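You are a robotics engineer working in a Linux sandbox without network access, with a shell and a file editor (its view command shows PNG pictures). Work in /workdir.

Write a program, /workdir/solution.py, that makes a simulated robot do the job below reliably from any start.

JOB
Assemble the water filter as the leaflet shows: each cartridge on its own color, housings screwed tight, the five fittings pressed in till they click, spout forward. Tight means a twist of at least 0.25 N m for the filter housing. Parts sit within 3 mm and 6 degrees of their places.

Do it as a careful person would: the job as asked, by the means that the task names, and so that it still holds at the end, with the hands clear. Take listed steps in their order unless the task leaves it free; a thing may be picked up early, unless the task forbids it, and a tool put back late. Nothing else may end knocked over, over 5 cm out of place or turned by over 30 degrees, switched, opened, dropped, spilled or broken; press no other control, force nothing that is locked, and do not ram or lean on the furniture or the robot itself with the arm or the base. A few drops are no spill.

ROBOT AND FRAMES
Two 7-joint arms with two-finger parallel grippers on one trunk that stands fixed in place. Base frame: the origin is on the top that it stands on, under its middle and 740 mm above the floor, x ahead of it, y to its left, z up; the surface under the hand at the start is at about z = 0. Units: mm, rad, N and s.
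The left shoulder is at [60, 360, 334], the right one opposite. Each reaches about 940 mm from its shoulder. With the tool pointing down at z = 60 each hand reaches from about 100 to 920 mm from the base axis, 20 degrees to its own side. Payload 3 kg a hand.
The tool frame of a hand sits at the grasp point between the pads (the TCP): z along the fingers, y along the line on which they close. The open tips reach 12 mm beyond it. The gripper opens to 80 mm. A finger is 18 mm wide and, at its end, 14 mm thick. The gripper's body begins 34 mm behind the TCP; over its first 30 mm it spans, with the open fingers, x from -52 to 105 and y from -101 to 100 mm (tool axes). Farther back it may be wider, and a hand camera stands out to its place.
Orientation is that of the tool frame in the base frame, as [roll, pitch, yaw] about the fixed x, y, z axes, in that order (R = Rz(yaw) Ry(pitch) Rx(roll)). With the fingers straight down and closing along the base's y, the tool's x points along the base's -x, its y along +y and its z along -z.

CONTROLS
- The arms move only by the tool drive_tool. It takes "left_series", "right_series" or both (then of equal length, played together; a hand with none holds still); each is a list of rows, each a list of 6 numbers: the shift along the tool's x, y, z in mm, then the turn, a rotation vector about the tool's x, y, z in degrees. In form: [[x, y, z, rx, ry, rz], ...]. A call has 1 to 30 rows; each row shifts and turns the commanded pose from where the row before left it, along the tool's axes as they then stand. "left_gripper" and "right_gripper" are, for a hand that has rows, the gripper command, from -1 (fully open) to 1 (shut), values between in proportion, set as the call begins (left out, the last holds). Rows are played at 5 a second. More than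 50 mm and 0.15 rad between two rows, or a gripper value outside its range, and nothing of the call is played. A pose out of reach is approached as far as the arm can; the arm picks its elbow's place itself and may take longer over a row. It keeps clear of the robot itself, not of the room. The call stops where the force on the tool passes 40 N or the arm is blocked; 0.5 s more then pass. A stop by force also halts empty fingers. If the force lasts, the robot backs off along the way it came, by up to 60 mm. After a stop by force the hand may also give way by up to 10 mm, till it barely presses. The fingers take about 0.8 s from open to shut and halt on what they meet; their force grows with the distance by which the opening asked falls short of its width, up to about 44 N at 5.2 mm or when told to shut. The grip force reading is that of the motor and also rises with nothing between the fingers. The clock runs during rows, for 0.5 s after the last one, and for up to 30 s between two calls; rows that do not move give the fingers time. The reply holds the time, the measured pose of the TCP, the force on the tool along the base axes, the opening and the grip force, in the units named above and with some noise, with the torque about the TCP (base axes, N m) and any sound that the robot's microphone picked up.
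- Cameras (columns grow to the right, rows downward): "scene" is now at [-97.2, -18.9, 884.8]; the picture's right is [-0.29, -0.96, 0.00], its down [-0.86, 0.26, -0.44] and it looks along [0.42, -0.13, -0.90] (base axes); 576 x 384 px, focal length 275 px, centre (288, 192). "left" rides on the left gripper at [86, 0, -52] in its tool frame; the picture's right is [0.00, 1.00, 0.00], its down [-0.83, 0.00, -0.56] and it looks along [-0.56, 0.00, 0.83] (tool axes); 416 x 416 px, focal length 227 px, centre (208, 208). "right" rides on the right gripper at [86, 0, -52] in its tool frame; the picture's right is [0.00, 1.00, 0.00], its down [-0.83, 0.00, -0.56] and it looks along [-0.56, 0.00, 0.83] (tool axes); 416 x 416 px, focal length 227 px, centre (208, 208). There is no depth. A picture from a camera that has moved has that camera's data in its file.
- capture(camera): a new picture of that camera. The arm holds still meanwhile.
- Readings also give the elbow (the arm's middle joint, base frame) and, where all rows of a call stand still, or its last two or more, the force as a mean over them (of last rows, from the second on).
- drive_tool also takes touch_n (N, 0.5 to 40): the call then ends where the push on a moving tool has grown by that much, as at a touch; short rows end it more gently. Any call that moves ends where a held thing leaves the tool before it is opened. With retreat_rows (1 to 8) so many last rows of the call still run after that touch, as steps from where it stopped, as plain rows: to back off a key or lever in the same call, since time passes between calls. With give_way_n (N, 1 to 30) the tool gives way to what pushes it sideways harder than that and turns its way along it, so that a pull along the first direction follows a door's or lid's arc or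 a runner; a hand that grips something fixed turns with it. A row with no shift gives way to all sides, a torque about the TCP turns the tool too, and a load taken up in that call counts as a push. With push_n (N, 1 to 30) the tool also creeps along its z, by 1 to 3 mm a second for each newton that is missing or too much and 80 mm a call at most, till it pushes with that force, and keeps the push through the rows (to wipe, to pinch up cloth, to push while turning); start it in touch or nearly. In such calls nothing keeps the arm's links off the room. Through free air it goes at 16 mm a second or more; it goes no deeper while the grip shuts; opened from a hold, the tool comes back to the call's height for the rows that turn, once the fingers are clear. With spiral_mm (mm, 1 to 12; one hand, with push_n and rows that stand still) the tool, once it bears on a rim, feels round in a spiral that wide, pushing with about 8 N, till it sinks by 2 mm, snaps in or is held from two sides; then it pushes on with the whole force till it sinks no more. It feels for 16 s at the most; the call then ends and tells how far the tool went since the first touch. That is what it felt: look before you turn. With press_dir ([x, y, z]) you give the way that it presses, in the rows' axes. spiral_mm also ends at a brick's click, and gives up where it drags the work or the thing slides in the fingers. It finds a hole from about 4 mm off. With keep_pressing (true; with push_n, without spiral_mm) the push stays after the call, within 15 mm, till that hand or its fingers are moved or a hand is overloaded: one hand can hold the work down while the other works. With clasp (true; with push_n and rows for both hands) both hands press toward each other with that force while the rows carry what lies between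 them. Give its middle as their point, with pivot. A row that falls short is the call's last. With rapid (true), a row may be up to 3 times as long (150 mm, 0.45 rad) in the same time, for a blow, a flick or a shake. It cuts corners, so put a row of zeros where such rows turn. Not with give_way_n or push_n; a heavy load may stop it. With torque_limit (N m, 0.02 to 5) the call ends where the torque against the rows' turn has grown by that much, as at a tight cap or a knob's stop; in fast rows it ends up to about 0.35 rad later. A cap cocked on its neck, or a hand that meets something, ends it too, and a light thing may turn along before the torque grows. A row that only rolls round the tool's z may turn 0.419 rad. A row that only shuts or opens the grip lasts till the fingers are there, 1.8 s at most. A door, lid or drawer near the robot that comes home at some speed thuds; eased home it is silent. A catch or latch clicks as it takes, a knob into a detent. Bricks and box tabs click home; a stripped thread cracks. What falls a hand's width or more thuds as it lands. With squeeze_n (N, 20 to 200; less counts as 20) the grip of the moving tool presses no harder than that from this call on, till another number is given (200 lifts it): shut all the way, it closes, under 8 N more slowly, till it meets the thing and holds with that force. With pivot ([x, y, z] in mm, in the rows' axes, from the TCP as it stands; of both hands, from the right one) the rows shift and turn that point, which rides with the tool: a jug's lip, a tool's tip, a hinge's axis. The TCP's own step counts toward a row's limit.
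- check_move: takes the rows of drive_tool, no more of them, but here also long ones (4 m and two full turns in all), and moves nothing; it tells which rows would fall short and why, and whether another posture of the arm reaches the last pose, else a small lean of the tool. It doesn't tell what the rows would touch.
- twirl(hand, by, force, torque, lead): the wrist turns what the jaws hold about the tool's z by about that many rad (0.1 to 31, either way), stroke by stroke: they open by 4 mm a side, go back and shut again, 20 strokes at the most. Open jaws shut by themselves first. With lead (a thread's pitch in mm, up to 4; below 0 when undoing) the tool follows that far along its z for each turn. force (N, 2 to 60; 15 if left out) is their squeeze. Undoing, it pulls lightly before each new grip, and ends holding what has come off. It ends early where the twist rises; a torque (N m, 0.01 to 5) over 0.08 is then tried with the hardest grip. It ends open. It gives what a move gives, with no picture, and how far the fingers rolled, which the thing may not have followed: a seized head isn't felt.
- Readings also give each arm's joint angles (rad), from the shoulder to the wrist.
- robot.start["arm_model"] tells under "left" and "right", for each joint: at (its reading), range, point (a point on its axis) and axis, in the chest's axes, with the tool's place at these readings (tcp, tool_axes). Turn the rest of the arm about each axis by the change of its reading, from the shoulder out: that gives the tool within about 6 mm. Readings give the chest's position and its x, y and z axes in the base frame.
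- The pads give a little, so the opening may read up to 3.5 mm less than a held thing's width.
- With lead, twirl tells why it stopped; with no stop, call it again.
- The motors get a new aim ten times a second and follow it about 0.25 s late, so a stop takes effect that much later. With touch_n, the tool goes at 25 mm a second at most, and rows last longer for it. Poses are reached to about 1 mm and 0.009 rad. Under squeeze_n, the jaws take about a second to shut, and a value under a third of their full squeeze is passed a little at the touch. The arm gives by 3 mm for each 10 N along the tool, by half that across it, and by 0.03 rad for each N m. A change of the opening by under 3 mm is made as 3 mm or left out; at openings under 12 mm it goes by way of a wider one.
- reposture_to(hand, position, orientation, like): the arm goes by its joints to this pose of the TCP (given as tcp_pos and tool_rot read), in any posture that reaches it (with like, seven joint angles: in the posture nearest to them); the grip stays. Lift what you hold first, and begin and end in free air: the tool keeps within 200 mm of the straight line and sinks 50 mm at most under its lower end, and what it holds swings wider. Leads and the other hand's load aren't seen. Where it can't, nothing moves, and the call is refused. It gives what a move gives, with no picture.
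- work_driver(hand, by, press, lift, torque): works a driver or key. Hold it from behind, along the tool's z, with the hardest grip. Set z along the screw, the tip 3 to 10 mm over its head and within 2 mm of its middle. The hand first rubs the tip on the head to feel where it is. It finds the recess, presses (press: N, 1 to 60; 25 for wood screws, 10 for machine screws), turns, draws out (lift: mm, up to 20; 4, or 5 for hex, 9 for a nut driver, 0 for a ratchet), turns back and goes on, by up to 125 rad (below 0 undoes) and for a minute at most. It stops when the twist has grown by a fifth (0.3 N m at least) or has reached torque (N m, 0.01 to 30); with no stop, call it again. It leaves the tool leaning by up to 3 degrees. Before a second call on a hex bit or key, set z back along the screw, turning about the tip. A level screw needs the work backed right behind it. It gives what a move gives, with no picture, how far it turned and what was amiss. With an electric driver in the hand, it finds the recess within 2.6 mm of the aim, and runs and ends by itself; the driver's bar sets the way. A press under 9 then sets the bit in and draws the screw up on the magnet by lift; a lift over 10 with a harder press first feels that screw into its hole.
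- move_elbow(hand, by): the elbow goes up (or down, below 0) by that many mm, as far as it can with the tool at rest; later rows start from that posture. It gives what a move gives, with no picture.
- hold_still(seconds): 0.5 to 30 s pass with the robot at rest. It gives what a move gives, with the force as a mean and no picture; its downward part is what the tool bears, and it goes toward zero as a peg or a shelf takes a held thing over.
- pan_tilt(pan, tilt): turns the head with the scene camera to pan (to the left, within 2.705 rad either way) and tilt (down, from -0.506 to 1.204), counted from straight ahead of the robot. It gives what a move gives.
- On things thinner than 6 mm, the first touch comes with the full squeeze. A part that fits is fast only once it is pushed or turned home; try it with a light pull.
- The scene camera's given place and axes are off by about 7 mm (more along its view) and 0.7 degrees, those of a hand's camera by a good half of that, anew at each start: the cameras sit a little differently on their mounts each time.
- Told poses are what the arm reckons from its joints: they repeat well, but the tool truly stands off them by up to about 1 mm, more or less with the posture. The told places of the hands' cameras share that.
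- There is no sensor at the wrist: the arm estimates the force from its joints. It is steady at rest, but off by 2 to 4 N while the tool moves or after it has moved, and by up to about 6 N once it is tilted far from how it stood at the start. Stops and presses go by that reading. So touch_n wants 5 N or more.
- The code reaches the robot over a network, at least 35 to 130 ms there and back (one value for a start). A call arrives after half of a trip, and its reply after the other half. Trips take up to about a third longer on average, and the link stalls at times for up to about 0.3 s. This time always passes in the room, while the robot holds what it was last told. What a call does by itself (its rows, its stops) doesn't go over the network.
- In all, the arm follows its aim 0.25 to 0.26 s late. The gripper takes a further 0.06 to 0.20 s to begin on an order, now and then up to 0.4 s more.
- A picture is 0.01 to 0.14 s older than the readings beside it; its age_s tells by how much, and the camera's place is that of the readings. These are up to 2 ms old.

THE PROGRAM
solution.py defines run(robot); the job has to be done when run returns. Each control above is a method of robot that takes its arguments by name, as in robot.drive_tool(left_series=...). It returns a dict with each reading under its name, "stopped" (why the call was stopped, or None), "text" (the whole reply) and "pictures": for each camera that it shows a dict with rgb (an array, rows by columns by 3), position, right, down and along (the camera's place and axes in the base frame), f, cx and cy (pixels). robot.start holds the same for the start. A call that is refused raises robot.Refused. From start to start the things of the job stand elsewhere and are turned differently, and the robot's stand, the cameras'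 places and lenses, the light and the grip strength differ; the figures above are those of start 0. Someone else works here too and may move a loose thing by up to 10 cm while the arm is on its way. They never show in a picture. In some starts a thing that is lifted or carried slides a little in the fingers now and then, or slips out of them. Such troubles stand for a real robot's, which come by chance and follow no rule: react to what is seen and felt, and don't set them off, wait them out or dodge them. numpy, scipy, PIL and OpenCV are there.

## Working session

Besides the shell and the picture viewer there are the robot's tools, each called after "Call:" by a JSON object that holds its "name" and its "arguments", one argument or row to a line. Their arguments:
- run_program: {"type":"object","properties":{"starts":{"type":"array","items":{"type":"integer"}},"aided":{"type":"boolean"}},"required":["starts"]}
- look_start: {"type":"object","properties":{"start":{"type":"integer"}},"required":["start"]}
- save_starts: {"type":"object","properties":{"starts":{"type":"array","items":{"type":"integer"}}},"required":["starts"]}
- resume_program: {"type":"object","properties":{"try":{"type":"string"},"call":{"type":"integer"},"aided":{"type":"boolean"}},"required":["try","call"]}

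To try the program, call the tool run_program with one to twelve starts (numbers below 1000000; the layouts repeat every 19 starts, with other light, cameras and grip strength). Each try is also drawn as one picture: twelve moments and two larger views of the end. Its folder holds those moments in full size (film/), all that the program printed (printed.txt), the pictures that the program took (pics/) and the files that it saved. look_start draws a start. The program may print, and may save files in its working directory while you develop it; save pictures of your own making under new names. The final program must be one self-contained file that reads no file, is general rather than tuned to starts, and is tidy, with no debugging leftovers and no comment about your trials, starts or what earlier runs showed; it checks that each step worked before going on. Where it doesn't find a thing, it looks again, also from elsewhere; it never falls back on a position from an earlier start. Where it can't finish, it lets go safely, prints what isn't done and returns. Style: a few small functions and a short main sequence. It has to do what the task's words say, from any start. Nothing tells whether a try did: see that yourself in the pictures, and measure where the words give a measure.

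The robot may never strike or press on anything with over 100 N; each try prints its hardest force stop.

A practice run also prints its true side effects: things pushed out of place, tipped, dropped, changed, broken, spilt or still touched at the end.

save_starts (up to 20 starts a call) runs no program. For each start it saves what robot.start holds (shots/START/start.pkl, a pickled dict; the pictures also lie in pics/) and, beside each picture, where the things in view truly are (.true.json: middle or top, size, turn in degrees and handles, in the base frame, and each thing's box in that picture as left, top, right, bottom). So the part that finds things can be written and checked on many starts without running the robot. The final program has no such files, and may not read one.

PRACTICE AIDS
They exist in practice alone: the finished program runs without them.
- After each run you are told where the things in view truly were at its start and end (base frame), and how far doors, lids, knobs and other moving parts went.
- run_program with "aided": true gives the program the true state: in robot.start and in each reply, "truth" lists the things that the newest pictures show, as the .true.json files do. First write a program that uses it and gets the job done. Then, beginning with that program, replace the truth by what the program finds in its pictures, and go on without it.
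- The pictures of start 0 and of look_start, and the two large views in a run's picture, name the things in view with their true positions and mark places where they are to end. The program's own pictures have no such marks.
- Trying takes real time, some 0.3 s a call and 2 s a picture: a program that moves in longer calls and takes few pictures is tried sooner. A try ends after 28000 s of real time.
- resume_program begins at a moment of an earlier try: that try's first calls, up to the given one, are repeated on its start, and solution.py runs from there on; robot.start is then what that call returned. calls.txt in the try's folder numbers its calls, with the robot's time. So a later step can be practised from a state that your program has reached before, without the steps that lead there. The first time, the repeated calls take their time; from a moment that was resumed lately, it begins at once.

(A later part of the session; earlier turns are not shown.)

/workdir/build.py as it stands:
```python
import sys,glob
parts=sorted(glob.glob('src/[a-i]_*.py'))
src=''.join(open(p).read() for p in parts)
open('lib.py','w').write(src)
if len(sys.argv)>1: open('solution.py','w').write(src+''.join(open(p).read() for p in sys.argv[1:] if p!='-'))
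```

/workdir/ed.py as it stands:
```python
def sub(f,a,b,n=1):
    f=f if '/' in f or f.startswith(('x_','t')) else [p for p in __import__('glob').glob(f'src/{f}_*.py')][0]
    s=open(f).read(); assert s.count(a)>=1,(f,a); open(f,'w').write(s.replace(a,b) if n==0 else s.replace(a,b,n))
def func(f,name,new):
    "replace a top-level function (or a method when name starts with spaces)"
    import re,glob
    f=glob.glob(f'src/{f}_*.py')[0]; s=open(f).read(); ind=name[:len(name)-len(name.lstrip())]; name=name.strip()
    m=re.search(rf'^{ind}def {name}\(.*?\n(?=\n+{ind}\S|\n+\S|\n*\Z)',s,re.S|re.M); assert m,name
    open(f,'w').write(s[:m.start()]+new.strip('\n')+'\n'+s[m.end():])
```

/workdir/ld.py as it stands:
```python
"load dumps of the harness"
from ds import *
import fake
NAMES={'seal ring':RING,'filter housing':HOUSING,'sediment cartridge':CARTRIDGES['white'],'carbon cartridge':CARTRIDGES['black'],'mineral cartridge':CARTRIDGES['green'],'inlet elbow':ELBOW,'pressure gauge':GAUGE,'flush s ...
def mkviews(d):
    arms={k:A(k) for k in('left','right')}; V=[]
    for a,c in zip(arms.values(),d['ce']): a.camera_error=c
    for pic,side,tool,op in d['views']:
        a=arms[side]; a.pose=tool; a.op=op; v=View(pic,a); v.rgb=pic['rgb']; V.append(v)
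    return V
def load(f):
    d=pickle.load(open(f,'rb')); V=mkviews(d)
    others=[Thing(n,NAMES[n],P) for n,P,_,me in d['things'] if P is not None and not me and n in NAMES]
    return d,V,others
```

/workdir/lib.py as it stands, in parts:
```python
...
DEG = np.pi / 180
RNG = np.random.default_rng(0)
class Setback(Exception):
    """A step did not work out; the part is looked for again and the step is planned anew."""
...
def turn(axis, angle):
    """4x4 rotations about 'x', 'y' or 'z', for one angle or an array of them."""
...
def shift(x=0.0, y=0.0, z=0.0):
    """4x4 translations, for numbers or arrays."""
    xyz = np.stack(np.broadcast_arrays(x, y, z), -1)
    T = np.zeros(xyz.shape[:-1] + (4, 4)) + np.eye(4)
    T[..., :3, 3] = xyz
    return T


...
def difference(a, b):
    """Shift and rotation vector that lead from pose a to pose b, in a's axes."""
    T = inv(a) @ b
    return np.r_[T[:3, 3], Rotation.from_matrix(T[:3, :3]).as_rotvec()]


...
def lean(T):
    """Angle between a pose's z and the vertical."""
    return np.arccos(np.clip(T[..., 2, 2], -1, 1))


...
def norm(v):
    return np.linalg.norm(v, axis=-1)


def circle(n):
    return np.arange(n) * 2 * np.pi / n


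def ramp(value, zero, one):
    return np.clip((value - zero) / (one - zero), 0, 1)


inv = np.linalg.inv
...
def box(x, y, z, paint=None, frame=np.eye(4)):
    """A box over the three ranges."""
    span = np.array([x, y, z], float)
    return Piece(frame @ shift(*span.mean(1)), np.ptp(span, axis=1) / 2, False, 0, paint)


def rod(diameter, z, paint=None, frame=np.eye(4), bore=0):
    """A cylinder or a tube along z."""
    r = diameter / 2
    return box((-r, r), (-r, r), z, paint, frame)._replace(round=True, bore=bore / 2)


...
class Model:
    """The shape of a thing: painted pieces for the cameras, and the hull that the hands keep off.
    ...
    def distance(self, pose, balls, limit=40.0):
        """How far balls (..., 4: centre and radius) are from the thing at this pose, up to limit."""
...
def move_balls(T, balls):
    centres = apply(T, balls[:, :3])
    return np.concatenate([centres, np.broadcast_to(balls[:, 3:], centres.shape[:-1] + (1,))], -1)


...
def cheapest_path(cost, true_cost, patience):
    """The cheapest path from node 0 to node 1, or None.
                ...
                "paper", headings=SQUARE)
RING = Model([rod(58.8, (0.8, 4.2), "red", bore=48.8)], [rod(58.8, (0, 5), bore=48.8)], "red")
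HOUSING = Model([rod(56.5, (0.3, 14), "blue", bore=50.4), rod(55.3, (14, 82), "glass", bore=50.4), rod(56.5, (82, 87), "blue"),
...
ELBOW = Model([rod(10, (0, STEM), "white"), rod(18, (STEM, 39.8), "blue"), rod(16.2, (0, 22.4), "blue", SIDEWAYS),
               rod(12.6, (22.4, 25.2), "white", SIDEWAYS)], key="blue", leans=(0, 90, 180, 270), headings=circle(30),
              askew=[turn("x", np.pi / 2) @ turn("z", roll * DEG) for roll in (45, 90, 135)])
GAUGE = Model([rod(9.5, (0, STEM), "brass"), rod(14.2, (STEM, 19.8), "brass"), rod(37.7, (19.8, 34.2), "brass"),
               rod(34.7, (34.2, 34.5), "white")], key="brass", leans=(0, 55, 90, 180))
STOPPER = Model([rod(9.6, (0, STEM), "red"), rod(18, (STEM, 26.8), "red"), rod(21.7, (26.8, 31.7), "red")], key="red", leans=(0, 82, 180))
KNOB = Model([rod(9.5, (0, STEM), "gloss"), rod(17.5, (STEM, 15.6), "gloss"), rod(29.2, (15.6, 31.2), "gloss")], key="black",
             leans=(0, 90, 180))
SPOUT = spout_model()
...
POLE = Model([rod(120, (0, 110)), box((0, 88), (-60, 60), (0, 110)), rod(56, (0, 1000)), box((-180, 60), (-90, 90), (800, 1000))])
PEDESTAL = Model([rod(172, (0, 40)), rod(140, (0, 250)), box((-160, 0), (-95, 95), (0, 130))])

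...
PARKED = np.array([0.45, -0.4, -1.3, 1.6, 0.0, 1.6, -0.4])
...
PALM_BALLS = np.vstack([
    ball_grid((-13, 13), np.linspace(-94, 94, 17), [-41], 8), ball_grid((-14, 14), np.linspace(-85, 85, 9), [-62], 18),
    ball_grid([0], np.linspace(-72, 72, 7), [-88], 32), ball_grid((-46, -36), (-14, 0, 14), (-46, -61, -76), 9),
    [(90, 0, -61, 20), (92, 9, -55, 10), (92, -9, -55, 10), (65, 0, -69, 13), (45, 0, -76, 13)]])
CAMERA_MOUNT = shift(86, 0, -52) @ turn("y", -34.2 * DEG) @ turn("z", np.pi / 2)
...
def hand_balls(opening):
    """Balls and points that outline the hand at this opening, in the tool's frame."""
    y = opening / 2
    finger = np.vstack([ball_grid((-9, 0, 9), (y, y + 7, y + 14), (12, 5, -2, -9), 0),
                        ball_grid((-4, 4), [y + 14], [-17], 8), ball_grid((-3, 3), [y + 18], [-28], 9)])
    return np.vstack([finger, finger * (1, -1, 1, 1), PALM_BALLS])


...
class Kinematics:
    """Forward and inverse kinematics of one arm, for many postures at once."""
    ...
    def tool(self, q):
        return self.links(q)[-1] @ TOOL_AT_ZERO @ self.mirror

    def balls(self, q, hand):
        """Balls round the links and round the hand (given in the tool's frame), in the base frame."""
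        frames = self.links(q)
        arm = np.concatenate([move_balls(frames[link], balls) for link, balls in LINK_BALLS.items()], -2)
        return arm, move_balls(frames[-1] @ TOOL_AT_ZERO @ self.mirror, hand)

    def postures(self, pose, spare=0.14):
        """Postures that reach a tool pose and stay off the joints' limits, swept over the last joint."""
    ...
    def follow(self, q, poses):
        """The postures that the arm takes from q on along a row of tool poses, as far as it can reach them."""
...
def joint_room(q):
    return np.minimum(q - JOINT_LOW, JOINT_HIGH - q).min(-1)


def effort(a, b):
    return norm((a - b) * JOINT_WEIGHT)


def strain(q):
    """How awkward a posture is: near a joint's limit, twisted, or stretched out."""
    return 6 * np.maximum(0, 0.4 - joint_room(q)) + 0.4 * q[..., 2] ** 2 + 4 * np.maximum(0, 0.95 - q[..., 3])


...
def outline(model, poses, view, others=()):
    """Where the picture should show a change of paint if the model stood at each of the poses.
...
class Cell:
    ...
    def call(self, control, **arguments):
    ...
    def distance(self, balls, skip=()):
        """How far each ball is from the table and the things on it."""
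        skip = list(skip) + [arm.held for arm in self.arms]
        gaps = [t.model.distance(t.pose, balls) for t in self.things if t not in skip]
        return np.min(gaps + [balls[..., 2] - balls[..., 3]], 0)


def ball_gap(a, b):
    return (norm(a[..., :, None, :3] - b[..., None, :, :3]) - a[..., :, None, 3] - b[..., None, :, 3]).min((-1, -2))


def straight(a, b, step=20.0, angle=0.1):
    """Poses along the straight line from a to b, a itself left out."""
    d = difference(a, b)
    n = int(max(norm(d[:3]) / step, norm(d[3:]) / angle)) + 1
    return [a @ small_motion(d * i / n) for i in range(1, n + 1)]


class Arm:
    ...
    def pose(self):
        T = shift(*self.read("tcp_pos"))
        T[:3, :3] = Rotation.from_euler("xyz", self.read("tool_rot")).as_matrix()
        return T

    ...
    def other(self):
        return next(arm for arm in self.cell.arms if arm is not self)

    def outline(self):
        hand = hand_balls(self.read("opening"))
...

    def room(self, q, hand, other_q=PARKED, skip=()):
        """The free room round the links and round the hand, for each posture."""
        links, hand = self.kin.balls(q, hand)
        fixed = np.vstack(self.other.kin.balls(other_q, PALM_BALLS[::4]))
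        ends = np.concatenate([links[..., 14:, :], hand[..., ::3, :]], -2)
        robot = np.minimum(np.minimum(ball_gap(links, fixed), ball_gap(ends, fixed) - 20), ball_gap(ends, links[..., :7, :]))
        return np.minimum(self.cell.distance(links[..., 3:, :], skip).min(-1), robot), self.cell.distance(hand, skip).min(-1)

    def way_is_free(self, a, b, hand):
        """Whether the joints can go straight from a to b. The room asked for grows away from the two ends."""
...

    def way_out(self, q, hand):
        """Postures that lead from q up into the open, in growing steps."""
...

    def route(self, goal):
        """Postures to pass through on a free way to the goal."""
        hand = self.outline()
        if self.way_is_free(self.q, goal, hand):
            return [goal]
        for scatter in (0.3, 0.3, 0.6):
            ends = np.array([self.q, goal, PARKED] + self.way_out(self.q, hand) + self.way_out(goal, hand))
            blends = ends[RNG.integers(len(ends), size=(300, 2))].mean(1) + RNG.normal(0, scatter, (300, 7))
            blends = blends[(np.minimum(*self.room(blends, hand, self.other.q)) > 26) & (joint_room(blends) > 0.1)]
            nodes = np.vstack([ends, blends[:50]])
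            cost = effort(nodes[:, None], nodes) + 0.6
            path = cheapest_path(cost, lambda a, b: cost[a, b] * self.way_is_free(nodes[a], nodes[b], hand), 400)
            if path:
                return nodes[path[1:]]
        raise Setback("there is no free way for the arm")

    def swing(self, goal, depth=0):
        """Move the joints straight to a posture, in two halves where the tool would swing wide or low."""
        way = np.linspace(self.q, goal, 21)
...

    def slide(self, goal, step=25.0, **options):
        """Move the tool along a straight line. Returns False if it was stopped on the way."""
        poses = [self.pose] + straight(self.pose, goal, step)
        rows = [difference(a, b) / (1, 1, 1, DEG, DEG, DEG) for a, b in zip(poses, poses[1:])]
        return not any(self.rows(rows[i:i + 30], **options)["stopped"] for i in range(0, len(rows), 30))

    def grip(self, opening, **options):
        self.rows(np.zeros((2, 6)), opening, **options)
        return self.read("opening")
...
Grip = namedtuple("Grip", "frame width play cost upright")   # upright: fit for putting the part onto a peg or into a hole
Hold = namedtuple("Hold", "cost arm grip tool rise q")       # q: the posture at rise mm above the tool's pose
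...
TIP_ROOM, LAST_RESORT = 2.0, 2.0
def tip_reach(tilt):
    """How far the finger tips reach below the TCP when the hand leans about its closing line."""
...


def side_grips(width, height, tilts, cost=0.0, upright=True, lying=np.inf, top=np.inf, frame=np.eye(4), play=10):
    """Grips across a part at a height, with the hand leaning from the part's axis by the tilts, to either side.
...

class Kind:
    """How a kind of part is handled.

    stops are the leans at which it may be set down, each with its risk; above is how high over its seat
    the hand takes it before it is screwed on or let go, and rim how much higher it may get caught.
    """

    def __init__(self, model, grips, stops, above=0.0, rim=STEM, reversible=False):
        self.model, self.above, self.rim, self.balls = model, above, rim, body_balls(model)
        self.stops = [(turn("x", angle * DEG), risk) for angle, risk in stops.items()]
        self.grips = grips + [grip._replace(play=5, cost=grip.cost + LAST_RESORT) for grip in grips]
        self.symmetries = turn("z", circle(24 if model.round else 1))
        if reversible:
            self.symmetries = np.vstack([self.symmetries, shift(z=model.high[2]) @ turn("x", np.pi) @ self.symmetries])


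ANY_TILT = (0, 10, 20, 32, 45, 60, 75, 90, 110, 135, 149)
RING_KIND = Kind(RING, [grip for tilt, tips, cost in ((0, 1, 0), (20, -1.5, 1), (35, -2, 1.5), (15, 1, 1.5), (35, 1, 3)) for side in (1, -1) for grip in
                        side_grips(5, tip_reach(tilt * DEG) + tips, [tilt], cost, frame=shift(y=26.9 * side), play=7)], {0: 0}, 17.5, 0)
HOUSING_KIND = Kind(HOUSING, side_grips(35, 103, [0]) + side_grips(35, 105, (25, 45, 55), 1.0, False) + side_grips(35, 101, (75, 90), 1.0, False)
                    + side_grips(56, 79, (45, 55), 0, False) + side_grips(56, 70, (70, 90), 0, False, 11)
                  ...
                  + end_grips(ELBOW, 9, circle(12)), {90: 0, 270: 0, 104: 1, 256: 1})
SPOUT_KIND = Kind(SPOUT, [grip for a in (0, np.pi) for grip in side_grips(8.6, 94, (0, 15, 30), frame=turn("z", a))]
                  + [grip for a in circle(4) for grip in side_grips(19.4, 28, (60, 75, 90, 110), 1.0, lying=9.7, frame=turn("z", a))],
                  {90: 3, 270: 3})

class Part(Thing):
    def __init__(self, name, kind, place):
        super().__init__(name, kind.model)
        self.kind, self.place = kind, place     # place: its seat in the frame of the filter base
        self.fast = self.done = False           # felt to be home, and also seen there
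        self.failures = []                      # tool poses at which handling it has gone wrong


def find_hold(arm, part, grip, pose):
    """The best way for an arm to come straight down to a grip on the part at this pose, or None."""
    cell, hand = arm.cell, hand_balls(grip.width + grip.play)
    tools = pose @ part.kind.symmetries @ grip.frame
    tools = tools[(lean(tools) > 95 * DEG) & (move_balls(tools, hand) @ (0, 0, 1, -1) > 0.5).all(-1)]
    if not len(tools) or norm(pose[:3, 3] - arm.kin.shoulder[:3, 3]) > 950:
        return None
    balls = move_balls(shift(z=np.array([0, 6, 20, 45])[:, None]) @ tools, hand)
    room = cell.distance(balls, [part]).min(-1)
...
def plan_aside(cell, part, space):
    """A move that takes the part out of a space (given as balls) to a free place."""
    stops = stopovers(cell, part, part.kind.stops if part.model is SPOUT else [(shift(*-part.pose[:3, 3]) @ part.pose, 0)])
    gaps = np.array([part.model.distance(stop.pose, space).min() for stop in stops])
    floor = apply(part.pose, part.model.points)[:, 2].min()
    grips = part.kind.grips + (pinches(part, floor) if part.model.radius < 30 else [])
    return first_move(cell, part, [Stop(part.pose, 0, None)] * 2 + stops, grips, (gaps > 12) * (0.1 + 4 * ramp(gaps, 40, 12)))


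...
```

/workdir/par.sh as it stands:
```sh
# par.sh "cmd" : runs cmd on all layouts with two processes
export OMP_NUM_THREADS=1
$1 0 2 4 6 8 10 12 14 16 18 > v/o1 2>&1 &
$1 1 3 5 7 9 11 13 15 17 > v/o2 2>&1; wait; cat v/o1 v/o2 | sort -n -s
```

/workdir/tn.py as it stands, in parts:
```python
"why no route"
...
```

Call:
{"name": "resume_program", "arguments": {
  "try": "012_start17",
  "call": 306,
  "aided": true
}}

```text
start 17: the program ran to its end; ended at 742 s after 20 calls; force stops 0; side effects: wf housing0 is still touched; picture: runs/016_start17/film.png
truly, at the start (base frame, mm): seal ring middle [256.0, 236.0, 21.0], turned -91.0 degrees; sediment cartridge middle [457.0, 148.0, 49.0], turned -2.0 degrees; seal ring middle [254.0, 146.0, 21.0], turned -91.0 degrees; carbon cartridge middle [394.0, 49.0, 49.0], turned -111.0 degrees; seal ring middle [252.0, 56.0, 21.0], turned -91.0 degrees; mineral cartridge middle [321.0, 275.0, 49.0], turned 90.0 degrees; filter housing middle [473.0, -136.0, 29.0], turned 68.0 degrees; filter housing middle [418.0, -461.0, 39.0], turned 154.0 degrees; filter housing middle [434.0, -599.0, 37.0], turned -122.0 degrees; flush stopper middle [295.0, -402.0, 19.0], turned -30.0 degrees; tap knob middle [372.0, -660.0, 16.0], turned 110.0 degrees; filter spout middle [294.0, -540.0, 74.0], turned -90.0 degrees; water filter leaflet middle [645.0, -150.0, 133.0], turned -90.0 degrees; gray peg board middle [355.0, -455.0, 13.0], turned -90.0 degrees; filter base middle [305.0, -150.0, 32.0], turned -90.0 degrees
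truly, at the end (base frame, mm): sediment cartridge middle [334.0, -63.0, 78.0], turned 91.0 degrees; seal ring middle [334.0, -149.0, 41.0], turned 168.0 degrees; carbon cartridge middle [334.0, -149.0, 78.0], turned 117.0 degrees; seal ring middle [335.0, -234.0, 42.0], turned 54.0 degrees; mineral cartridge middle [336.0, -235.0, 78.0], turned -70.0 degrees; filter housing middle [488.0, 217.0, 212.0], turned -38.0 degrees; filter housing middle [333.0, -63.0, 97.0], turned 159.0 degrees; filter housing middle [334.0, -149.0, 96.0], turned 131.0 degrees; inlet elbow middle [168.0, -597.0, 9.0], turned 176.0 degrees; flush stopper middle [295.0, -402.0, 19.0], turned -30.0 degrees; tap knob middle [372.0, -660.0, 16.0], turned 110.0 degrees; filter spout middle [294.0, -540.0, 74.0], turned -90.0 degrees; gray rib board middle [359.0, 143.0, 9.0], turned -91.0 degrees; water filter leaflet middle [645.0, -150.0, 133.0], turned -90.0 degrees
up 732.6 [ 478. -119.  133.] [-2.5  0.  -1.3] [[473.0, -135.0, 128.0], [333.0, -63.0, 97.0], [334.0, -149.0, 96.0], [304.0, -149.0, 32.0]]
swung 733.7 [ 466. -115.  126.] [-1.  -0.4 -0.6] [[461.0, -131.0, 121.0], [333.0, -63.0, 97.0], [334.0, -149.0, 96.0], [304.0, -149.0, 32.0]]
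swung 734.8 [455. -98. 122.] [-0.4 -0.4  0.4] [[449.0, -112.0, 116.0], [333.0, -63.0, 97.0], [334.0, -149.0, 96.0], [304.0, -149.0, 32.0]]
swung 735.9 [448. -65. 121.] [-1.  -0.7  0.4] [[442.0, -79.0, 113.0], [333.0, -63.0, 97.0], [334.0, -149.0, 96.0], [304.0, -149.0, 32.0]]
swung 737.0 [446. -21. 125.] [-0.8 -2.2 -0.5] [[440.0, -33.0, 115.0], [333.0, -63.0, 97.0], [334.0, -149.0, 96.0], [304.0, -149.0, 32.0]]
swung 738.1 [449.  32. 137.] [-0.8 -0.4 -2.4] [[445.0, 23.0, 124.0], [333.0, -63.0, 97.0], [334.0, -149.0, 96.0], [304.0, -149.0, 32.0]]
swung 739.3 [459.  92. 158.] [ 0.7 -0.6 -1.5] [[455.0, 86.0, 142.0], [333.0, -63.0, 97.0], [334.0, -149.0, 96.0], [304.0, -149.0, 32.0]]
swung 740.4 [473. 153. 188.] [ 0.4 -1.3 -1.4] [[471.0, 152.0, 172.0], [333.0, -63.0, 97.0], [334.0, -149.0, 96.0], [304.0, -149.0, 32.0]]
swung 741.5 [488. 212. 229.] [ 0.   0.  -0.6] [[488.0, 217.0, 212.0], [333.0, -63.0, 97.0], [334.0, -149.0, 96.0]]
```

```bash
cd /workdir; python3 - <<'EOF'
from tn import *
X=[]
for f in glob.glob('runs/012_start*/moves.pkl'):
    L=pickle.load(open(f,'rb'))[:400]
    for d in L:
        k=Kinematics(d['side']); way=np.linspace(d['q'],d['goal'],21); T=k.tool(way); tcp=T[:,:3,3]
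        links,hand=k.balls(way,hand_balls(d['op'])); ends=np.concatenate([links[:,14:],hand[:,::3]],-2)
        body=min(PEDESTAL.distance(shift(60,y),ends,100).min() for y in(360,-360))
        if body<45 or ball_gap(ends,links[:,:7]).min()<45: continue
        up=T[:,2,:3]; a=np.arccos(np.clip(up@up[0],-1,1))/DEG; b=np.arccos(np.clip(up@up[-1],-1,1))/DEG
        rot=np.array([norm(difference(T[0],t)[3:]) for t in T]); path=sum(norm(difference(s,t)[3:]) for s,t in zip(T,T[1:]))
        X.append(dict(ok=d['got'] is not None,held=bool(d['held']),f=f[14:-10],n=d['n'],eff=effort(d['q'],d['goal']),tip=(a+b).max()-a[-1],over=max(a.max(),b.max())-a[-1],tot=a[-1],path=path/DEG,rot=rot[-1]/DEG,dt=d.get('dt',0),dq=np.abs(d['goal']-d['q']).max()))
for x in sorted([x for x in X if (x['held'] and x['tip']>12) or not x['ok']],key=lambda x:-x['tip'])[:60]: print(x['f'],x['n'],'ok' if x['ok'] else 'REF','H'*x['held'],' '.join(f"{k}{x[k]:.1f}" for k in 'eff dq dt'.split()),' '.join(f"{k}{x[k]:.0f}" for k in 'tip over tot path rot'.split()))
EOF
```

```text
13 735 REF H eff2.5 dq4.0 dt0.0 tip80 over35 tot25 path159 rot120
11 254 ok H eff2.2 dq2.9 dt5.5 tip42 over21 tot5 path132 rot120
11 678 ok H eff1.9 dq3.4 dt5.7 tip34 over6 tot77 path206 rot160
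13 350 ok H eff1.6 dq2.8 dt5.2 tip31 over4 tot82 path174 rot167
1 341 ok H eff1.5 dq3.0 dt5.1 tip29 over0 tot94 path179 rot179
17 312 ok H eff1.9 dq1.7 dt5.2 tip29 over1 tot82 path123 rot107
13 490 ok H eff2.2 dq1.5 dt3.7 tip27 over10 tot16 path163 rot160
13 237 REF H eff2.4 dq3.8 dt0.0 tip27 over0 tot90 path234 rot135
11 773 ok H eff1.8 dq1.3 dt4.2 tip23 over4 tot28 path133 rot129
11 886 REF H eff1.6 dq1.3 dt0.0 tip21 over1 tot52 path96 rot85
11 316 REF H eff1.6 dq0.8 dt0.0 tip20 over9 tot9 path91 rot86
17 76 REF H eff1.9 dq2.2 dt0.0 tip17 over2 tot34 path63 rot47
13 289 ok H eff1.6 dq2.1 dt4.9 tip17 over0 tot98 path132 rot128
13 651 REF H eff3.1 dq3.0 dt0.0 tip14 over4 tot46 path70 rot48
11 729 ok H eff1.4 dq1.1 dt3.9 tip14 over1 tot22 path114 rot113
17 178 ok H eff1.8 dq1.3 dt3.3 tip13 over6 tot2 path157 rot156
13 736 ok H eff1.3 dq2.0 dt3.4 tip13 over0 tot46 path79 rot73
13 652 REF H eff1.6 dq1.5 dt0.0 tip11 over1 tot9 path27 rot19
11 730 REF H eff1.4 dq1.1 dt0.0 tip6 over0 tot29 path126 rot125
11 171 REF H eff1.5 dq1.3 dt0.0 tip6 over0 tot19 path48 rot46
1 136 REF H eff1.4 dq1.5 dt0.0 tip4 over1 tot28 path38 rot31
17 76 REF H eff1.0 dq1.1 dt0.0 tip3 over0 tot30 path38 rot36
13 430 REF H eff0.8 dq0.5 dt0.0 tip2 over0 tot32 path45 rot44
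11 567 REF H eff1.4 dq0.9 dt0.0 tip1 over0 tot71 path76 rot75
11 731 REF H eff0.7 dq0.5 dt0.0 tip1 over0 tot14 path63 rot63
13 654 REF H eff0.7 dq0.5 dt0.0 tip0 over0 tot56 path59 rot58
4 86 REF H eff1.5 dq1.7 dt0.0 tip0 over0 tot36 path38 rot38
1 136 REF H eff0.7 dq0.7 dt0.0 tip0 over0 tot23 path24 rot24
```

```bash
cd /workdir && python3 - <<'EOF'
from tn import *
X=[]
for f in glob.glob('runs/012_start*/moves.pkl'):
    L=pickle.load(open(f,'rb'))[:400]
    for d in L:
        if not d['held']: continue
        k=Kinematics(d['side']); way=np.linspace(d['q'],d['goal'],21); T=k.tool(way); tcp=T[:,:3,3]
        links,hand=k.balls(way,hand_balls(d['op'])); ends=np.concatenate([links[:,14:],hand[:,::3]],-2)
        body=min(PEDESTAL.distance(shift(60,y),ends,100).min() for y in(360,-360))
        if body<45 or ball_gap(ends,links[:,:7]).min()<45: continue
        seg=tcp[-1]-tcp[0]; t=np.clip((tcp-tcp[0])@seg/(seg@seg+1e-9),0,1)
        X.append(dict(ok=d['got'] is not None,f=f[14:-10],n=d['n'],eff=effort(d['q'],d['goal']),dev=norm(tcp-tcp[0]-t[:,None]*seg).max(),sink=min(tcp[[0,-1],2])-tcp[:,2].min(),len=norm(seg),ex=d.get('dt',0)-.75-np.abs(d['goal']-d['q']).max()/.73,
          rax=min(norm(tcp[:,:2]-(60,y)).min() for y in(360,0,-360)),z0=tcp[0,2],z1=tcp[-1,2],jr=joint_room(way).min()*100,l0=lean(T[0])/DEG,l1=lean(T[-1])/DEG))
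for x in sorted([x for x in X if x['dev']>45 or x['sink']>3 or not x['ok']],key=lambda x:-x['dev'])[:70]: print(x['f'],x['n'],'ok ' if x['ok'] else 'REF',' '.join(f"{k}{x[k]:.1f}" for k in 'eff ex'.split()),' '.join(f"{k}{x[k]:.0f}" for k in 'dev sink len rax z0 z1 jr l0 l1'.split()))
EOF
```

```text
13 764 ok  eff2.7 ex1.1 dev154 sink0 len787 rax188 z0637 z1179 jr14 l084 l1131
13 735 REF eff2.5 ex-6.2 dev150 sink0 len692 rax301 z0370 z167 jr45 l0135 l1152
11 626 ok  eff2.3 ex1.2 dev133 sink0 len665 rax195 z0222 z164 jr34 l0161 l1180
13 600 ok  eff1.4 ex0.4 dev133 sink0 len686 rax394 z0415 z164 jr34 l0142 l1180
13 318 ok  eff2.0 ex2.1 dev131 sink24 len432 rax60 z0247 z1557 jr42 l0180 l1128
11 886 REF eff1.6 ex-2.6 dev130 sink0 len614 rax242 z080 z1409 jr27 l0175 l1126
13 651 REF eff3.1 ex-4.8 dev123 sink0 len182 rax260 z0113 z1279 jr34 l0160 l1137
13 261 ok  eff1.9 ex1.9 dev120 sink0 len491 rax63 z0249 z1639 jr41 l0180 l1132
17 264 ok  eff1.7 ex-0.1 dev119 sink0 len744 rax394 z0627 z1129 jr87 l0110 l1125
13 432 ok  eff1.8 ex1.2 dev117 sink0 len663 rax251 z0336 z1268 jr43 l0130 l1145
17 263 ok  eff1.6 ex1.7 dev114 sink0 len685 rax464 z085 z1627 jr110 l0128 l1110
1 139 ok  eff1.3 ex0.2 dev109 sink0 len595 rax284 z0226 z1125 jr39 l0152 l1180
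17 178 ok  eff1.8 ex0.7 dev100 sink0 len514 rax275 z0127 z1177 jr40 l0150 l1151
17 209 ok  eff1.6 ex0.9 dev99 sink0 len608 rax371 z084 z1329 jr31 l0160 l1150
1 455 ok  eff1.4 ex1.0 dev98 sink0 len616 rax411 z0566 z166 jr35 l0123 l1173
11 254 ok  eff2.2 ex0.8 dev90 sink0 len515 rax264 z0128 z1186 jr54 l0150 l1155
11 569 ok  eff1.1 ex0.3 dev80 sink0 len612 rax518 z0973 z1484 jr9 l064 l1111
11 566 ok  eff1.4 ex11.4 dev77 sink0 len542 rax457 z076 z1542 jr34 l0160 l1119
1 217 ok  eff1.2 ex0.9 dev74 sink0 len450 rax295 z0128 z1189 jr39 l0150 l1154
11 570 ok  eff1.1 ex0.3 dev71 sink0 len498 rax167 z0483 z1140 jr30 l0111 l1160
1 418 ok  eff1.1 ex1.5 dev71 sink0 len521 rax123 z070 z1519 jr50 l0148 l1129
1 293 ok  eff2.4 ex0.8 dev70 sink0 len197 rax541 z0333 z1141 jr73 l0140 l1105
1 78 ok  eff1.3 ex0.1 dev70 sink0 len439 rax337 z0166 z1127 jr20 l0158 l1165
11 173 ok  eff1.6 ex0.2 dev68 sink0 len434 rax286 z0199 z1125 jr58 l0147 l1180
11 316 REF eff1.6 ex-1.9 dev68 sink26 len261 rax62 z0249 z1363 jr43 l0180 l1171
11 654 ok  eff0.9 ex0.8 dev67 sink0 len586 rax514 z01039 z1512 jr100 l075 l1134
11 652 ok  eff0.8 ex3.4 dev65 sink0 len616 rax375 z068 z1610 jr68 l0133 l193
13 211 ok  eff1.2 ex0.9 dev64 sink0 len460 rax292 z0128 z1194 jr50 l0165 l1170
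4 86 REF eff1.5 ex-3.1 dev64 sink0 len465 rax230 z086 z1235 jr11 l0180 l1144
17 333 ok  eff1.7 ex0.8 dev64 sink0 len480 rax326 z0153 z1365 jr35 l0180 l1168
1 314 ok  eff1.1 ex-0.0 dev64 sink0 len549 rax313 z0534 z1254 jr99 l0133 l1180
11 459 ok  eff1.4 ex1.6 dev63 sink5 len310 rax68 z0249 z1408 jr45 l0180 l1138
17 76 REF eff1.9 ex-3.8 dev63 sink1 len338 rax227 z087 z1233 jr19 l0179 l1145
13 763 ok  eff1.4 ex1.0 dev63 sink0 len543 rax653 z0176 z1637 jr42 l0120 l184
11 653 ok  eff0.8 ex1.0 dev62 sink0 len604 rax514 z0610 z11038 jr98 l093 l175
13 370 ok  eff2.1 ex0.6 dev62 sink0 len437 rax296 z0153 z1294 jr20 l0180 l1173
11 655 ok  eff0.9 ex1.0 dev61 sink0 len515 rax520 z0511 z157 jr93 l0134 l1135
11 293 ok  eff1.4 ex0.0 dev58 sink0 len452 rax58 z0259 z1224 jr34 l0166 l1135
11 888 ok  eff1.5 ex0.4 dev57 sink0 len464 rax353 z0408 z164 jr86 l0126 l1180
13 156 ok  eff1.2 ex0.9 dev56 sink0 len410 rax307 z0212 z1157 jr52 l0164 l1150
11 171 REF eff1.5 ex-2.5 dev56 sink0 len369 rax279 z0179 z1198 jr11 l0162 l1148
1 245 ok  eff1.2 ex1.0 dev54 sink0 len377 rax449 z093 z1304 jr61 l0147 l1139
11 532 ok  eff0.9 ex0.9 dev52 sink0 len425 rax448 z0142 z1474 jr36 l0154 l1114
11 396 ok  eff1.2 ex1.0 dev52 sink0 len370 rax328 z094 z1335 jr35 l0144 l1159
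11 842 ok  eff1.5 ex0.4 dev51 sink0 len280 rax247 z0187 z1163 jr11 l0165 l1167
13 624 ok  eff1.2 ex1.0 dev51 sink0 len386 rax375 z066 z1293 jr60 l0150 l1167
1 478 ok  eff2.0 ex0.3 dev51 sink0 len423 rax248 z0260 z1440 jr42 l0122 l1133
13 625 ok  eff1.0 ex0.2 dev51 sink0 len421 rax319 z0294 z1115 jr74 l0167 l1120
17 312 ok  eff1.9 ex2.1 dev50 sink13 len346 rax387 z0134 z1229 jr94 l0155 l1117
1 479 ok  eff0.7 ex0.1 dev49 sink0 len404 rax216 z0441 z1109 jr12 l0133 l1135
11 836 ok  eff1.5 ex0.4 dev49 sink0 len275 rax253 z0163 z1190 jr10 l0168 l1165
1 453 ok  eff0.9 ex1.2 dev48 sink0 len532 rax279 z057 z1314 jr81 l0173 l1148
11 567 REF eff1.4 ex-2.0 dev48 sink0 len464 rax586 z0542 z1974 jr10 l0120 l164
11 533 ok  eff1.2 ex0.2 dev47 sink0 len424 rax547 z0475 z1333 jr59 l0114 l1127
1 454 ok  eff0.9 ex0.2 dev47 sink0 len519 rax660 z0315 z1566 jr90 l0148 l1123
1 265 ok  eff0.8 ex1.6 dev46 sink0 len441 rax334 z0143 z1276 jr76 l0180 l1176
13 735 ok  eff1.3 ex0.2 dev45 sink0 len428 rax301 z0370 z1190 jr74 l0135 l1162
13 652 REF eff1.6 ex-2.8 dev45 sink0 len125 rax260 z0306 z1279 jr34 l0139 l1137
13 654 REF eff0.7 ex-1.4 dev38 sink0 len337 rax211 z0279 z1122 jr24 l0137 l1155
13 237 REF eff2.4 ex-6.0 dev38 sink0 len459 rax58 z096 z1224 jr40 l0145 l1125
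13 350 ok  eff1.6 ex0.6 dev35 sink27 len413 rax362 z0140 z1135 jr55 l0168 l1110
1 136 REF eff1.4 ex-2.8 dev31 sink0 len288 rax275 z0118 z1226 jr25 l0165 l1152
11 678 ok  eff1.9 ex0.3 dev27 sink4 len374 rax294 z0131 z185 jr43 l0163 l1120
11 730 REF eff1.4 ex-2.3 dev24 sink0 len310 rax191 z0189 z1187 jr11 l0140 l1153
17 76 REF eff1.0 ex-2.3 dev22 sink1 len219 rax227 z087 z1138 jr19 l0179 l1150
13 430 REF eff0.8 ex-1.4 dev19 sink0 len262 rax394 z0143 z1335 jr34 l0158 l1130
11 316 ok  eff0.8 ex1.5 dev15 sink6 len112 rax62 z0249 z1229 jr43 l0180 l1169
1 136 REF eff0.7 ex-1.8 dev12 sink0 len182 rax275 z0118 z1167 jr25 l0165 l1152
11 731 REF eff0.7 ex-1.5 dev8 sink0 len200 rax199 z0196 z1187 jr11 l0141 l1153
```

```bash
cd /workdir && cp -r src v/src_012 && python3 - <<'EOF'
from ed import *
sub('b','PEDESTAL = Model([rod(172, (0, 40)), rod(140, (0, 250)), box((-160, 0), (-95, 95), (0, 130))])',
 'PEDESTAL = Model([rod(170, (0, 270)), box((-160, 0), (-95, 95), (0, 130))])     # with the margin that the robot keeps')
sub('b','key="red", leans=(0, 82','key="red", leans=(0, 82')
sub('b','''RING = Model([rod(58.8, (0.8, 4.2), "red", bore=48.8)], [rod(58.8, (0, 5), bore=48.8)], "red")''',
 '''RING = Model([rod(58.8, (0.8, 4.2), "red", bore=48.8)], [rod(58.8, (0, 5), bore=48.8)], "red", askew=turn("x", np.radians((25, 55, 85))))''')
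sub('c','(65, 0, -69, 13), (45, 0, -76, 13)]])','(65, 0, -69, 13), (45, 0, -76, 13)]]) + (0, 0, 0, 2)')
sub('e','ball_gap(ends, links[..., :7, :]))','ball_gap(ends, links[..., :7, :]) - 15)')
func('e','    route','''
    def route(self, goal):
        """Postures to pass through on a free way to the goal, short and low if possible."""
        hand = self.outline()
        if self.way_is_free(self.q, goal, hand):
            return [goal]
        for scatter in (0.2, 0.3, 0.3, 0.6):
            ends = np.array([self.q, goal, PARKED] + self.way_out(self.q, hand) + self.way_out(goal, hand))
            blends = ends[RNG.integers(len(ends), size=(400, 2))].mean(1) + RNG.normal(0, scatter, (400, 7))
            blends = blends[(np.minimum(*self.room(blends, hand, self.other.q)) > 28) & (joint_room(blends) > 0.15)]
            nodes = np.vstack([ends, blends[np.argsort(self.kin.tool(blends)[:, 2, 3] + RNG.uniform(0, 600, len(blends)))[:50]]])
            toll = 0.3 + 2 * ramp(self.kin.tool(nodes)[:, 2, 3], 300, 900)
            cost = effort(nodes[:, None], nodes) + toll[:, None] + toll
            path = cheapest_path(cost, lambda a, b: cost[a, b] * self.way_is_free(nodes[a], nodes[b], hand), 400)
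            if path:
                return nodes[path[1:]]
        raise Setback("there is no free way for the arm")
''')
func('e','    swing','''
    def reposture(self, q):
        """Take a posture close by, by the joints or else by the tool's rows. Returns False if the arm was stopped."""
        poses = self.kin.tool(np.linspace(self.q, q, 4))
        try:
            return not self.cell.call("reposture_to", hand=self.side, position=poses[-1, :3, 3].tolist(), like=q.tolist(),
                                      orientation=Rotation.from_matrix(poses[-1, :3, :3]).as_euler("xyz").tolist())["stopped"]
        except Refusal:
            return all(self.slide(pose, touch_n=15) for pose in poses[1:])

    def swing(self, goal):
        """Move the joints straight to a posture, in short legs: on a long one the robot may choose a way of its own.

        Returns False if the arm has strayed from that line.
        """
        way = np.linspace(self.q, goal, int(effort(self.q, goal) / (0.45 if self.held else 0.9)) + 2)
        for before, q in zip(way, way[1:]):
            if not self.reposture(q):
                self.reposture(before)
                raise Setback("the arm was stopped on its way")
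            links = self.kin.balls(np.array([self.q, q]), PALM_BALLS)[0]
            if norm(links[0] - links[1])[2:].max() > 90:
                return False
        return True
''')
func('e','    slide','''
    def slide(self, goal, step=25.0, **options):
        """Move the tool along a straight line. Returns False if it was stopped on the way or fell short."""
        poses = [self.pose] + straight(self.pose, goal, step)
        rows = [difference(a, b) / (1, 1, 1, DEG, DEG, DEG) for a, b in zip(poses, poses[1:])]
        stopped = any(self.rows(rows[i:i + 30], **options)["stopped"] for i in range(0, len(rows), 30))
        return not stopped and norm(self.pose[:3, 3] - goal[:3, 3]) < 8
''')
# planning
sub('f','''RING_KIND = Kind(RING, [grip for tilt, tips, cost in ((0, 1, 0), (20, -1.5, 1), (35, -2, 1.5), (15, 1, 1.5), (35, 1, 3)) for side in (1, -1) for grip in
                        side_grips(5, tip_reach(tilt * DEG) + tips, [tilt], cost, frame=shift(y=26.9 * side), play=7)], {0: 0}, 17.5, 0)
''','''RING_KIND = Kind(RING, ring_grips(), {0: 0, 60: 3}, 18.5, 0)
''')
sub('f','''class Kind:''','''def ring_grips():
    """Grips on a ring's wall, best with the tips reaching past it, and by its faces for when it stands on edge."""
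    wall = [grip for tilt, tips, cost in ((0, -3, 0), (15, -3, 0.3), (30, -3, 0.6), (0, 1, 3), (15, 1, 4), (35, 1, 5)) for side in (1, -1)
            for grip in side_grips(5, tip_reach(tilt * DEG) + tips, [tilt], cost, frame=shift(y=26.9 * side), play=7)]
    return wall + [Grip(shift(0, 31 * side, 2.5) @ turn("x", side * np.pi / 2), 5, 8, LAST_RESORT, False) for side in (1, -1)]


class Kind:''')
sub('f','''SPOUT_KIND = Kind(SPOUT, [grip for a in (0, np.pi) for grip in side_grips(8.6, 94, (0, 15, 30), frame=turn("z", a))]
                  + [grip for a in circle(4) for grip in side_grips(19.4, 28, (60, 75, 90, 110), 1.0, lying=9.7, frame=turn("z", a))],
                  {90: 3, 270: 3})''','''SPOUT_KIND = Kind(SPOUT, side_grips(8.6, 94, (0, 15, 30), frame=turn("z", np.pi)) + side_grips(8.6, 94, (0, 15, 30), 1.8)
                  + [grip for a in (np.pi / 2, -np.pi / 2)
                     for grip in side_grips(60.6, 85, (0, 45, 60, 75, 90), 1.2, lying=5, frame=shift(-26) @ turn("z", a))],
                  {90: 3, 270: 3})''')
sub('f','''        self.failures = []                      # tool poses at which handling it has gone wrong
''','''        self.tried = []                         # the tool poses at which it was handled so far

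    def tries(self, tool):
        return sum(norm(difference(tool, earlier) / (15, 15, 15, 0.3, 0.3, 0.3)) < 1 for earlier in self.tried)
''')
func('f','find_hold','''
def way_down(arm, part, grip, pose, tool, q):
    """From how high the hand comes down to a tool pose, its posture up there, and the links' least room on the way."""
    hand, rises = hand_balls(grip.width + grip.play), np.arange(20, 175, 12)
    balls = move_balls(shift(z=rises) @ tool, np.vstack([hand, move_balls(inv(grip.frame), part.kind.balls)]))
    gaps = arm.cell.distance(balls, [part])
    gaps[:, :len(hand)] = np.minimum(gaps[:, :len(hand)], part.model.distance(pose, balls[:, :len(hand)]))
    count = ((gaps.min(1) > 15) & (rises > 40)).argmax() + 1
    if count == 1 or gaps[:count, :len(hand)].min() < 0.3:
        return 0, q, 0
    way = arm.kin.follow(q, shift(z=rises[:count]) @ tool)
    return (rises[count - 1], way[-1], arm.room(way, hand[:1], skip=[part])[0].min()) if len(way) == count else (0, q, 0)


def find_hold(arm, part, grip, pose):
    """The best way for an arm to come straight down to a grip on the part at this pose, or None."""
    cell, hand = arm.cell, hand_balls(grip.width + grip.play)
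    tools = pose @ part.kind.symmetries @ grip.frame
    tools = tools[(lean(tools) > 95 * DEG) & (move_balls(tools, hand) @ (0, 0, 1, -1) > 0.5).all(-1)]
    if not len(tools) or norm(pose[:3, 3] - arm.kin.shoulder[:3, 3]) > 950:
        return None
    balls = move_balls(shift(z=np.array([0, 6, 20, 45])[:, None]) @ tools, hand)
    room = cell.distance(balls, [part]).min(-1)
    free = (room.min(0) > 0.3) & (part.model.distance(pose, balls).min((0, 2)) > 0.3)
    options = []
    for tool, gap in zip(tools[free], room[1:, free].min(0)):
        if part.tries(tool) < 2:
            q = arm.kin.postures(tool, 0.09)
            cost = strain(q) + 3 * ramp(gap, 8, 0) + 3 * part.tries(tool)
            options += [(cost[i], tool, q[i]) for i in np.argsort(cost)[:24:3]]
    options = sorted(options, key=lambda option: option[0])[:60]
    if not options:
        return None
    room = arm.room(np.array([q for _, _, q in options]), hand[:1], skip=[part])[0]
    options = [(cost + 2 * ramp(gap, 35, 10), tool, q) for (cost, tool, q), gap in zip(options, room) if gap > 10]
    for cost, tool, q in sorted(options, key=lambda option: option[0])[:6]:
        rise, q, gap = way_down(arm, part, grip, pose, tool, q)
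        if gap > 10:
            return Hold(cost + strain(q) / 2 + 6 * ramp(gap, 28, 12), arm, grip, tool, rise, q)
    return None
''')
sub('f','part.kind.stops if part.model is SPOUT else','part.kind.stops if part.model in (SPOUT, RING) else')
sub('f','if part.model.radius < 30 else [])','if part.model.radius < 29 else [])')
EOF
python3 build.py; export OMP_NUM_THREADS=1; python3 -c "
from lib import *
print([(round(m.radius,1)) for m in (RING,ELBOW,GAUGE,KNOB,STOPPER,SPOUT)])"; (bash par.sh "python3 tp.py" > v/tp.txt 2>&1 &) ; sleep 420; cat v/o1 v/o2
```

```text
[np.float64(29.5), np.float64(26.2), np.float64(25.4), np.float64(21.4), np.float64(19.2), np.float64(66.9)]
0 151s  rin:r15![9s] rin:r15![6s] rin:l0![8s] car:r15 car:l0 car:l30 hou:r70>0>r0 hou:r110>90>[route 4s]r55>0>l0 hou:r45>0>l0 elb:{spo}r60>90>[7s]r90!>90>[5s]r45>H>[6s]r45! gau:r20[route 13s] sto:r109!>109>r45(0,4)[route 6s] kno:r60>H>l10 spo:r45>H>l15
2 111s  rin:l15! rin:l15![5s][route 6s] rin:r30(2,3)[7s] car:r30 car:r0 car:l30 hou:r75>0>r0 hou:r45>0>r0 hou:r70>0>r0 elb:r90!>90>r60>H>r10(1,3) gau:r45[route 9s] sto:l90!>82>l45[route 6s] kno:r45[route 5s] spo:l15
4 150s  rin:r0(2,3)[7s] rin:r15[7s] rin:l0(4,3)[7s] car:r15 car:r0 car:l60>0>l30 hou:r45>0>r0 hou:l75>0>[route 7s]l0 hou:r45>0>r0 elb:l90!(3,0)>90>r60>H>r32[route 7s] gau:l149!>180>[27s]l135>103>r60 sto:r45(3,1)[route 9s] kno:l32 spo:l0
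1 128s  rin:l30(3,3)[6s] rin:l15![6s] rin:r15![8s] car:l30 car:r0 car:l30 hou:r75>0>r0 hou:r55>0>r0 hou:r45>0>r0 elb:{spo}l0>H>[14s]l75>90>[9s][route 5s]l60>H>r10(1,3) gau:{spo}l0>H>[9s]r32 sto:r130!>82>l45 kno:r32 spo:l15
3 93s  rin:r30![6s] rin:l15(3,3)[5s] rin:l15(3,2) car:l30 car:r0 car:l30 hou:r90>90>r45>0>r0 hou:r70>0>r0 hou:r70>0>r0 elb:l114!>87>l60>H>r10(1,3)[route 6s] gau:r32 sto:l45(4,2) kno:r60 spo:l15
5 137s  rin:r30(2,3)[7s] rin:l15(3,3)[6s] rin:l15(3,2) car:l30 car:r0 car:l30 hou:l110>90>l55>0>r0 hou:r75>0>r0 hou:r70>0>r0 elb:l106!>106>l60>H>[5s][route 8s]r10(2,3) gau:r60 sto:r90(3,0)>82>[route 24s][route 6s]l45 kno:r32 spo:l15
```

```bash
cd /workdir && pkill -f tp.py; python3 - <<'EOF'
from ed import *
func('f','ring_grips','''
def ring_grips():
    """Grips on a ring's wall, and by its faces for when it stands on edge."""
    wall = [grip for tilt in (0, 15, 35) for side in (1, -1)
            for grip in side_grips(5, tip_reach(tilt * DEG) + 1, [tilt], tilt / 20, frame=shift(y=26.9 * side), play=7)]
    return wall + [Grip(shift(0, 31 * side, 2.5) @ turn("x", side * np.pi / 2), 5, 8, LAST_RESORT, False) for side in (1, -1)]
''')
sub('f','{0: 0, 60: 3}, 18.5, 0)','{0: 0, 60: 3}, 17.5, 0)')
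EOF
python3 build.py; cat src/g_look.py | sed -n 1,5p >/dev/null; export OMP_NUM_THREADS=1; (bash par.sh "python3 tp.py" > v/tp.txt 2>&1 &) ; sleep 1
```

```text
(no output)
```

```bash
cd /workdir && ls && cat v/tp.txt | head -150; ps aux | grep -c "tp.py"; wc -l src/*
```

```text
ba.py
build.py
cal_004_right.npy
cal_005_left.npy
cal_005_right.npy
dims.py
ds.py
e1.py
e2.py
e3.py
e4.py
ed.py
fake.py
k.py
ld.py
lib.py
logm.py
mont.py
par.sh
pics
runs
shots
show.py
solution.py
src
start0
t.py
tc.py
tcm.py
tcm2.py
tcm3.py
th.py
tm.py
tn.py
tp.py
tr.py
tv.py
tva.sh
tw.py
v
x_cm.py
x_collect.py
x_debug.py
4
  226 src/a_geom.py
   60 src/b_models.py
  130 src/c_kin.py
  334 src/d_vision.py
  210 src/e_robot.py
   60 src/exp_lib.py
  238 src/f_plan.py
  144 src/g_look.py
  167 src/h_handle.py
   91 src/i_main.py
 1660 total
```

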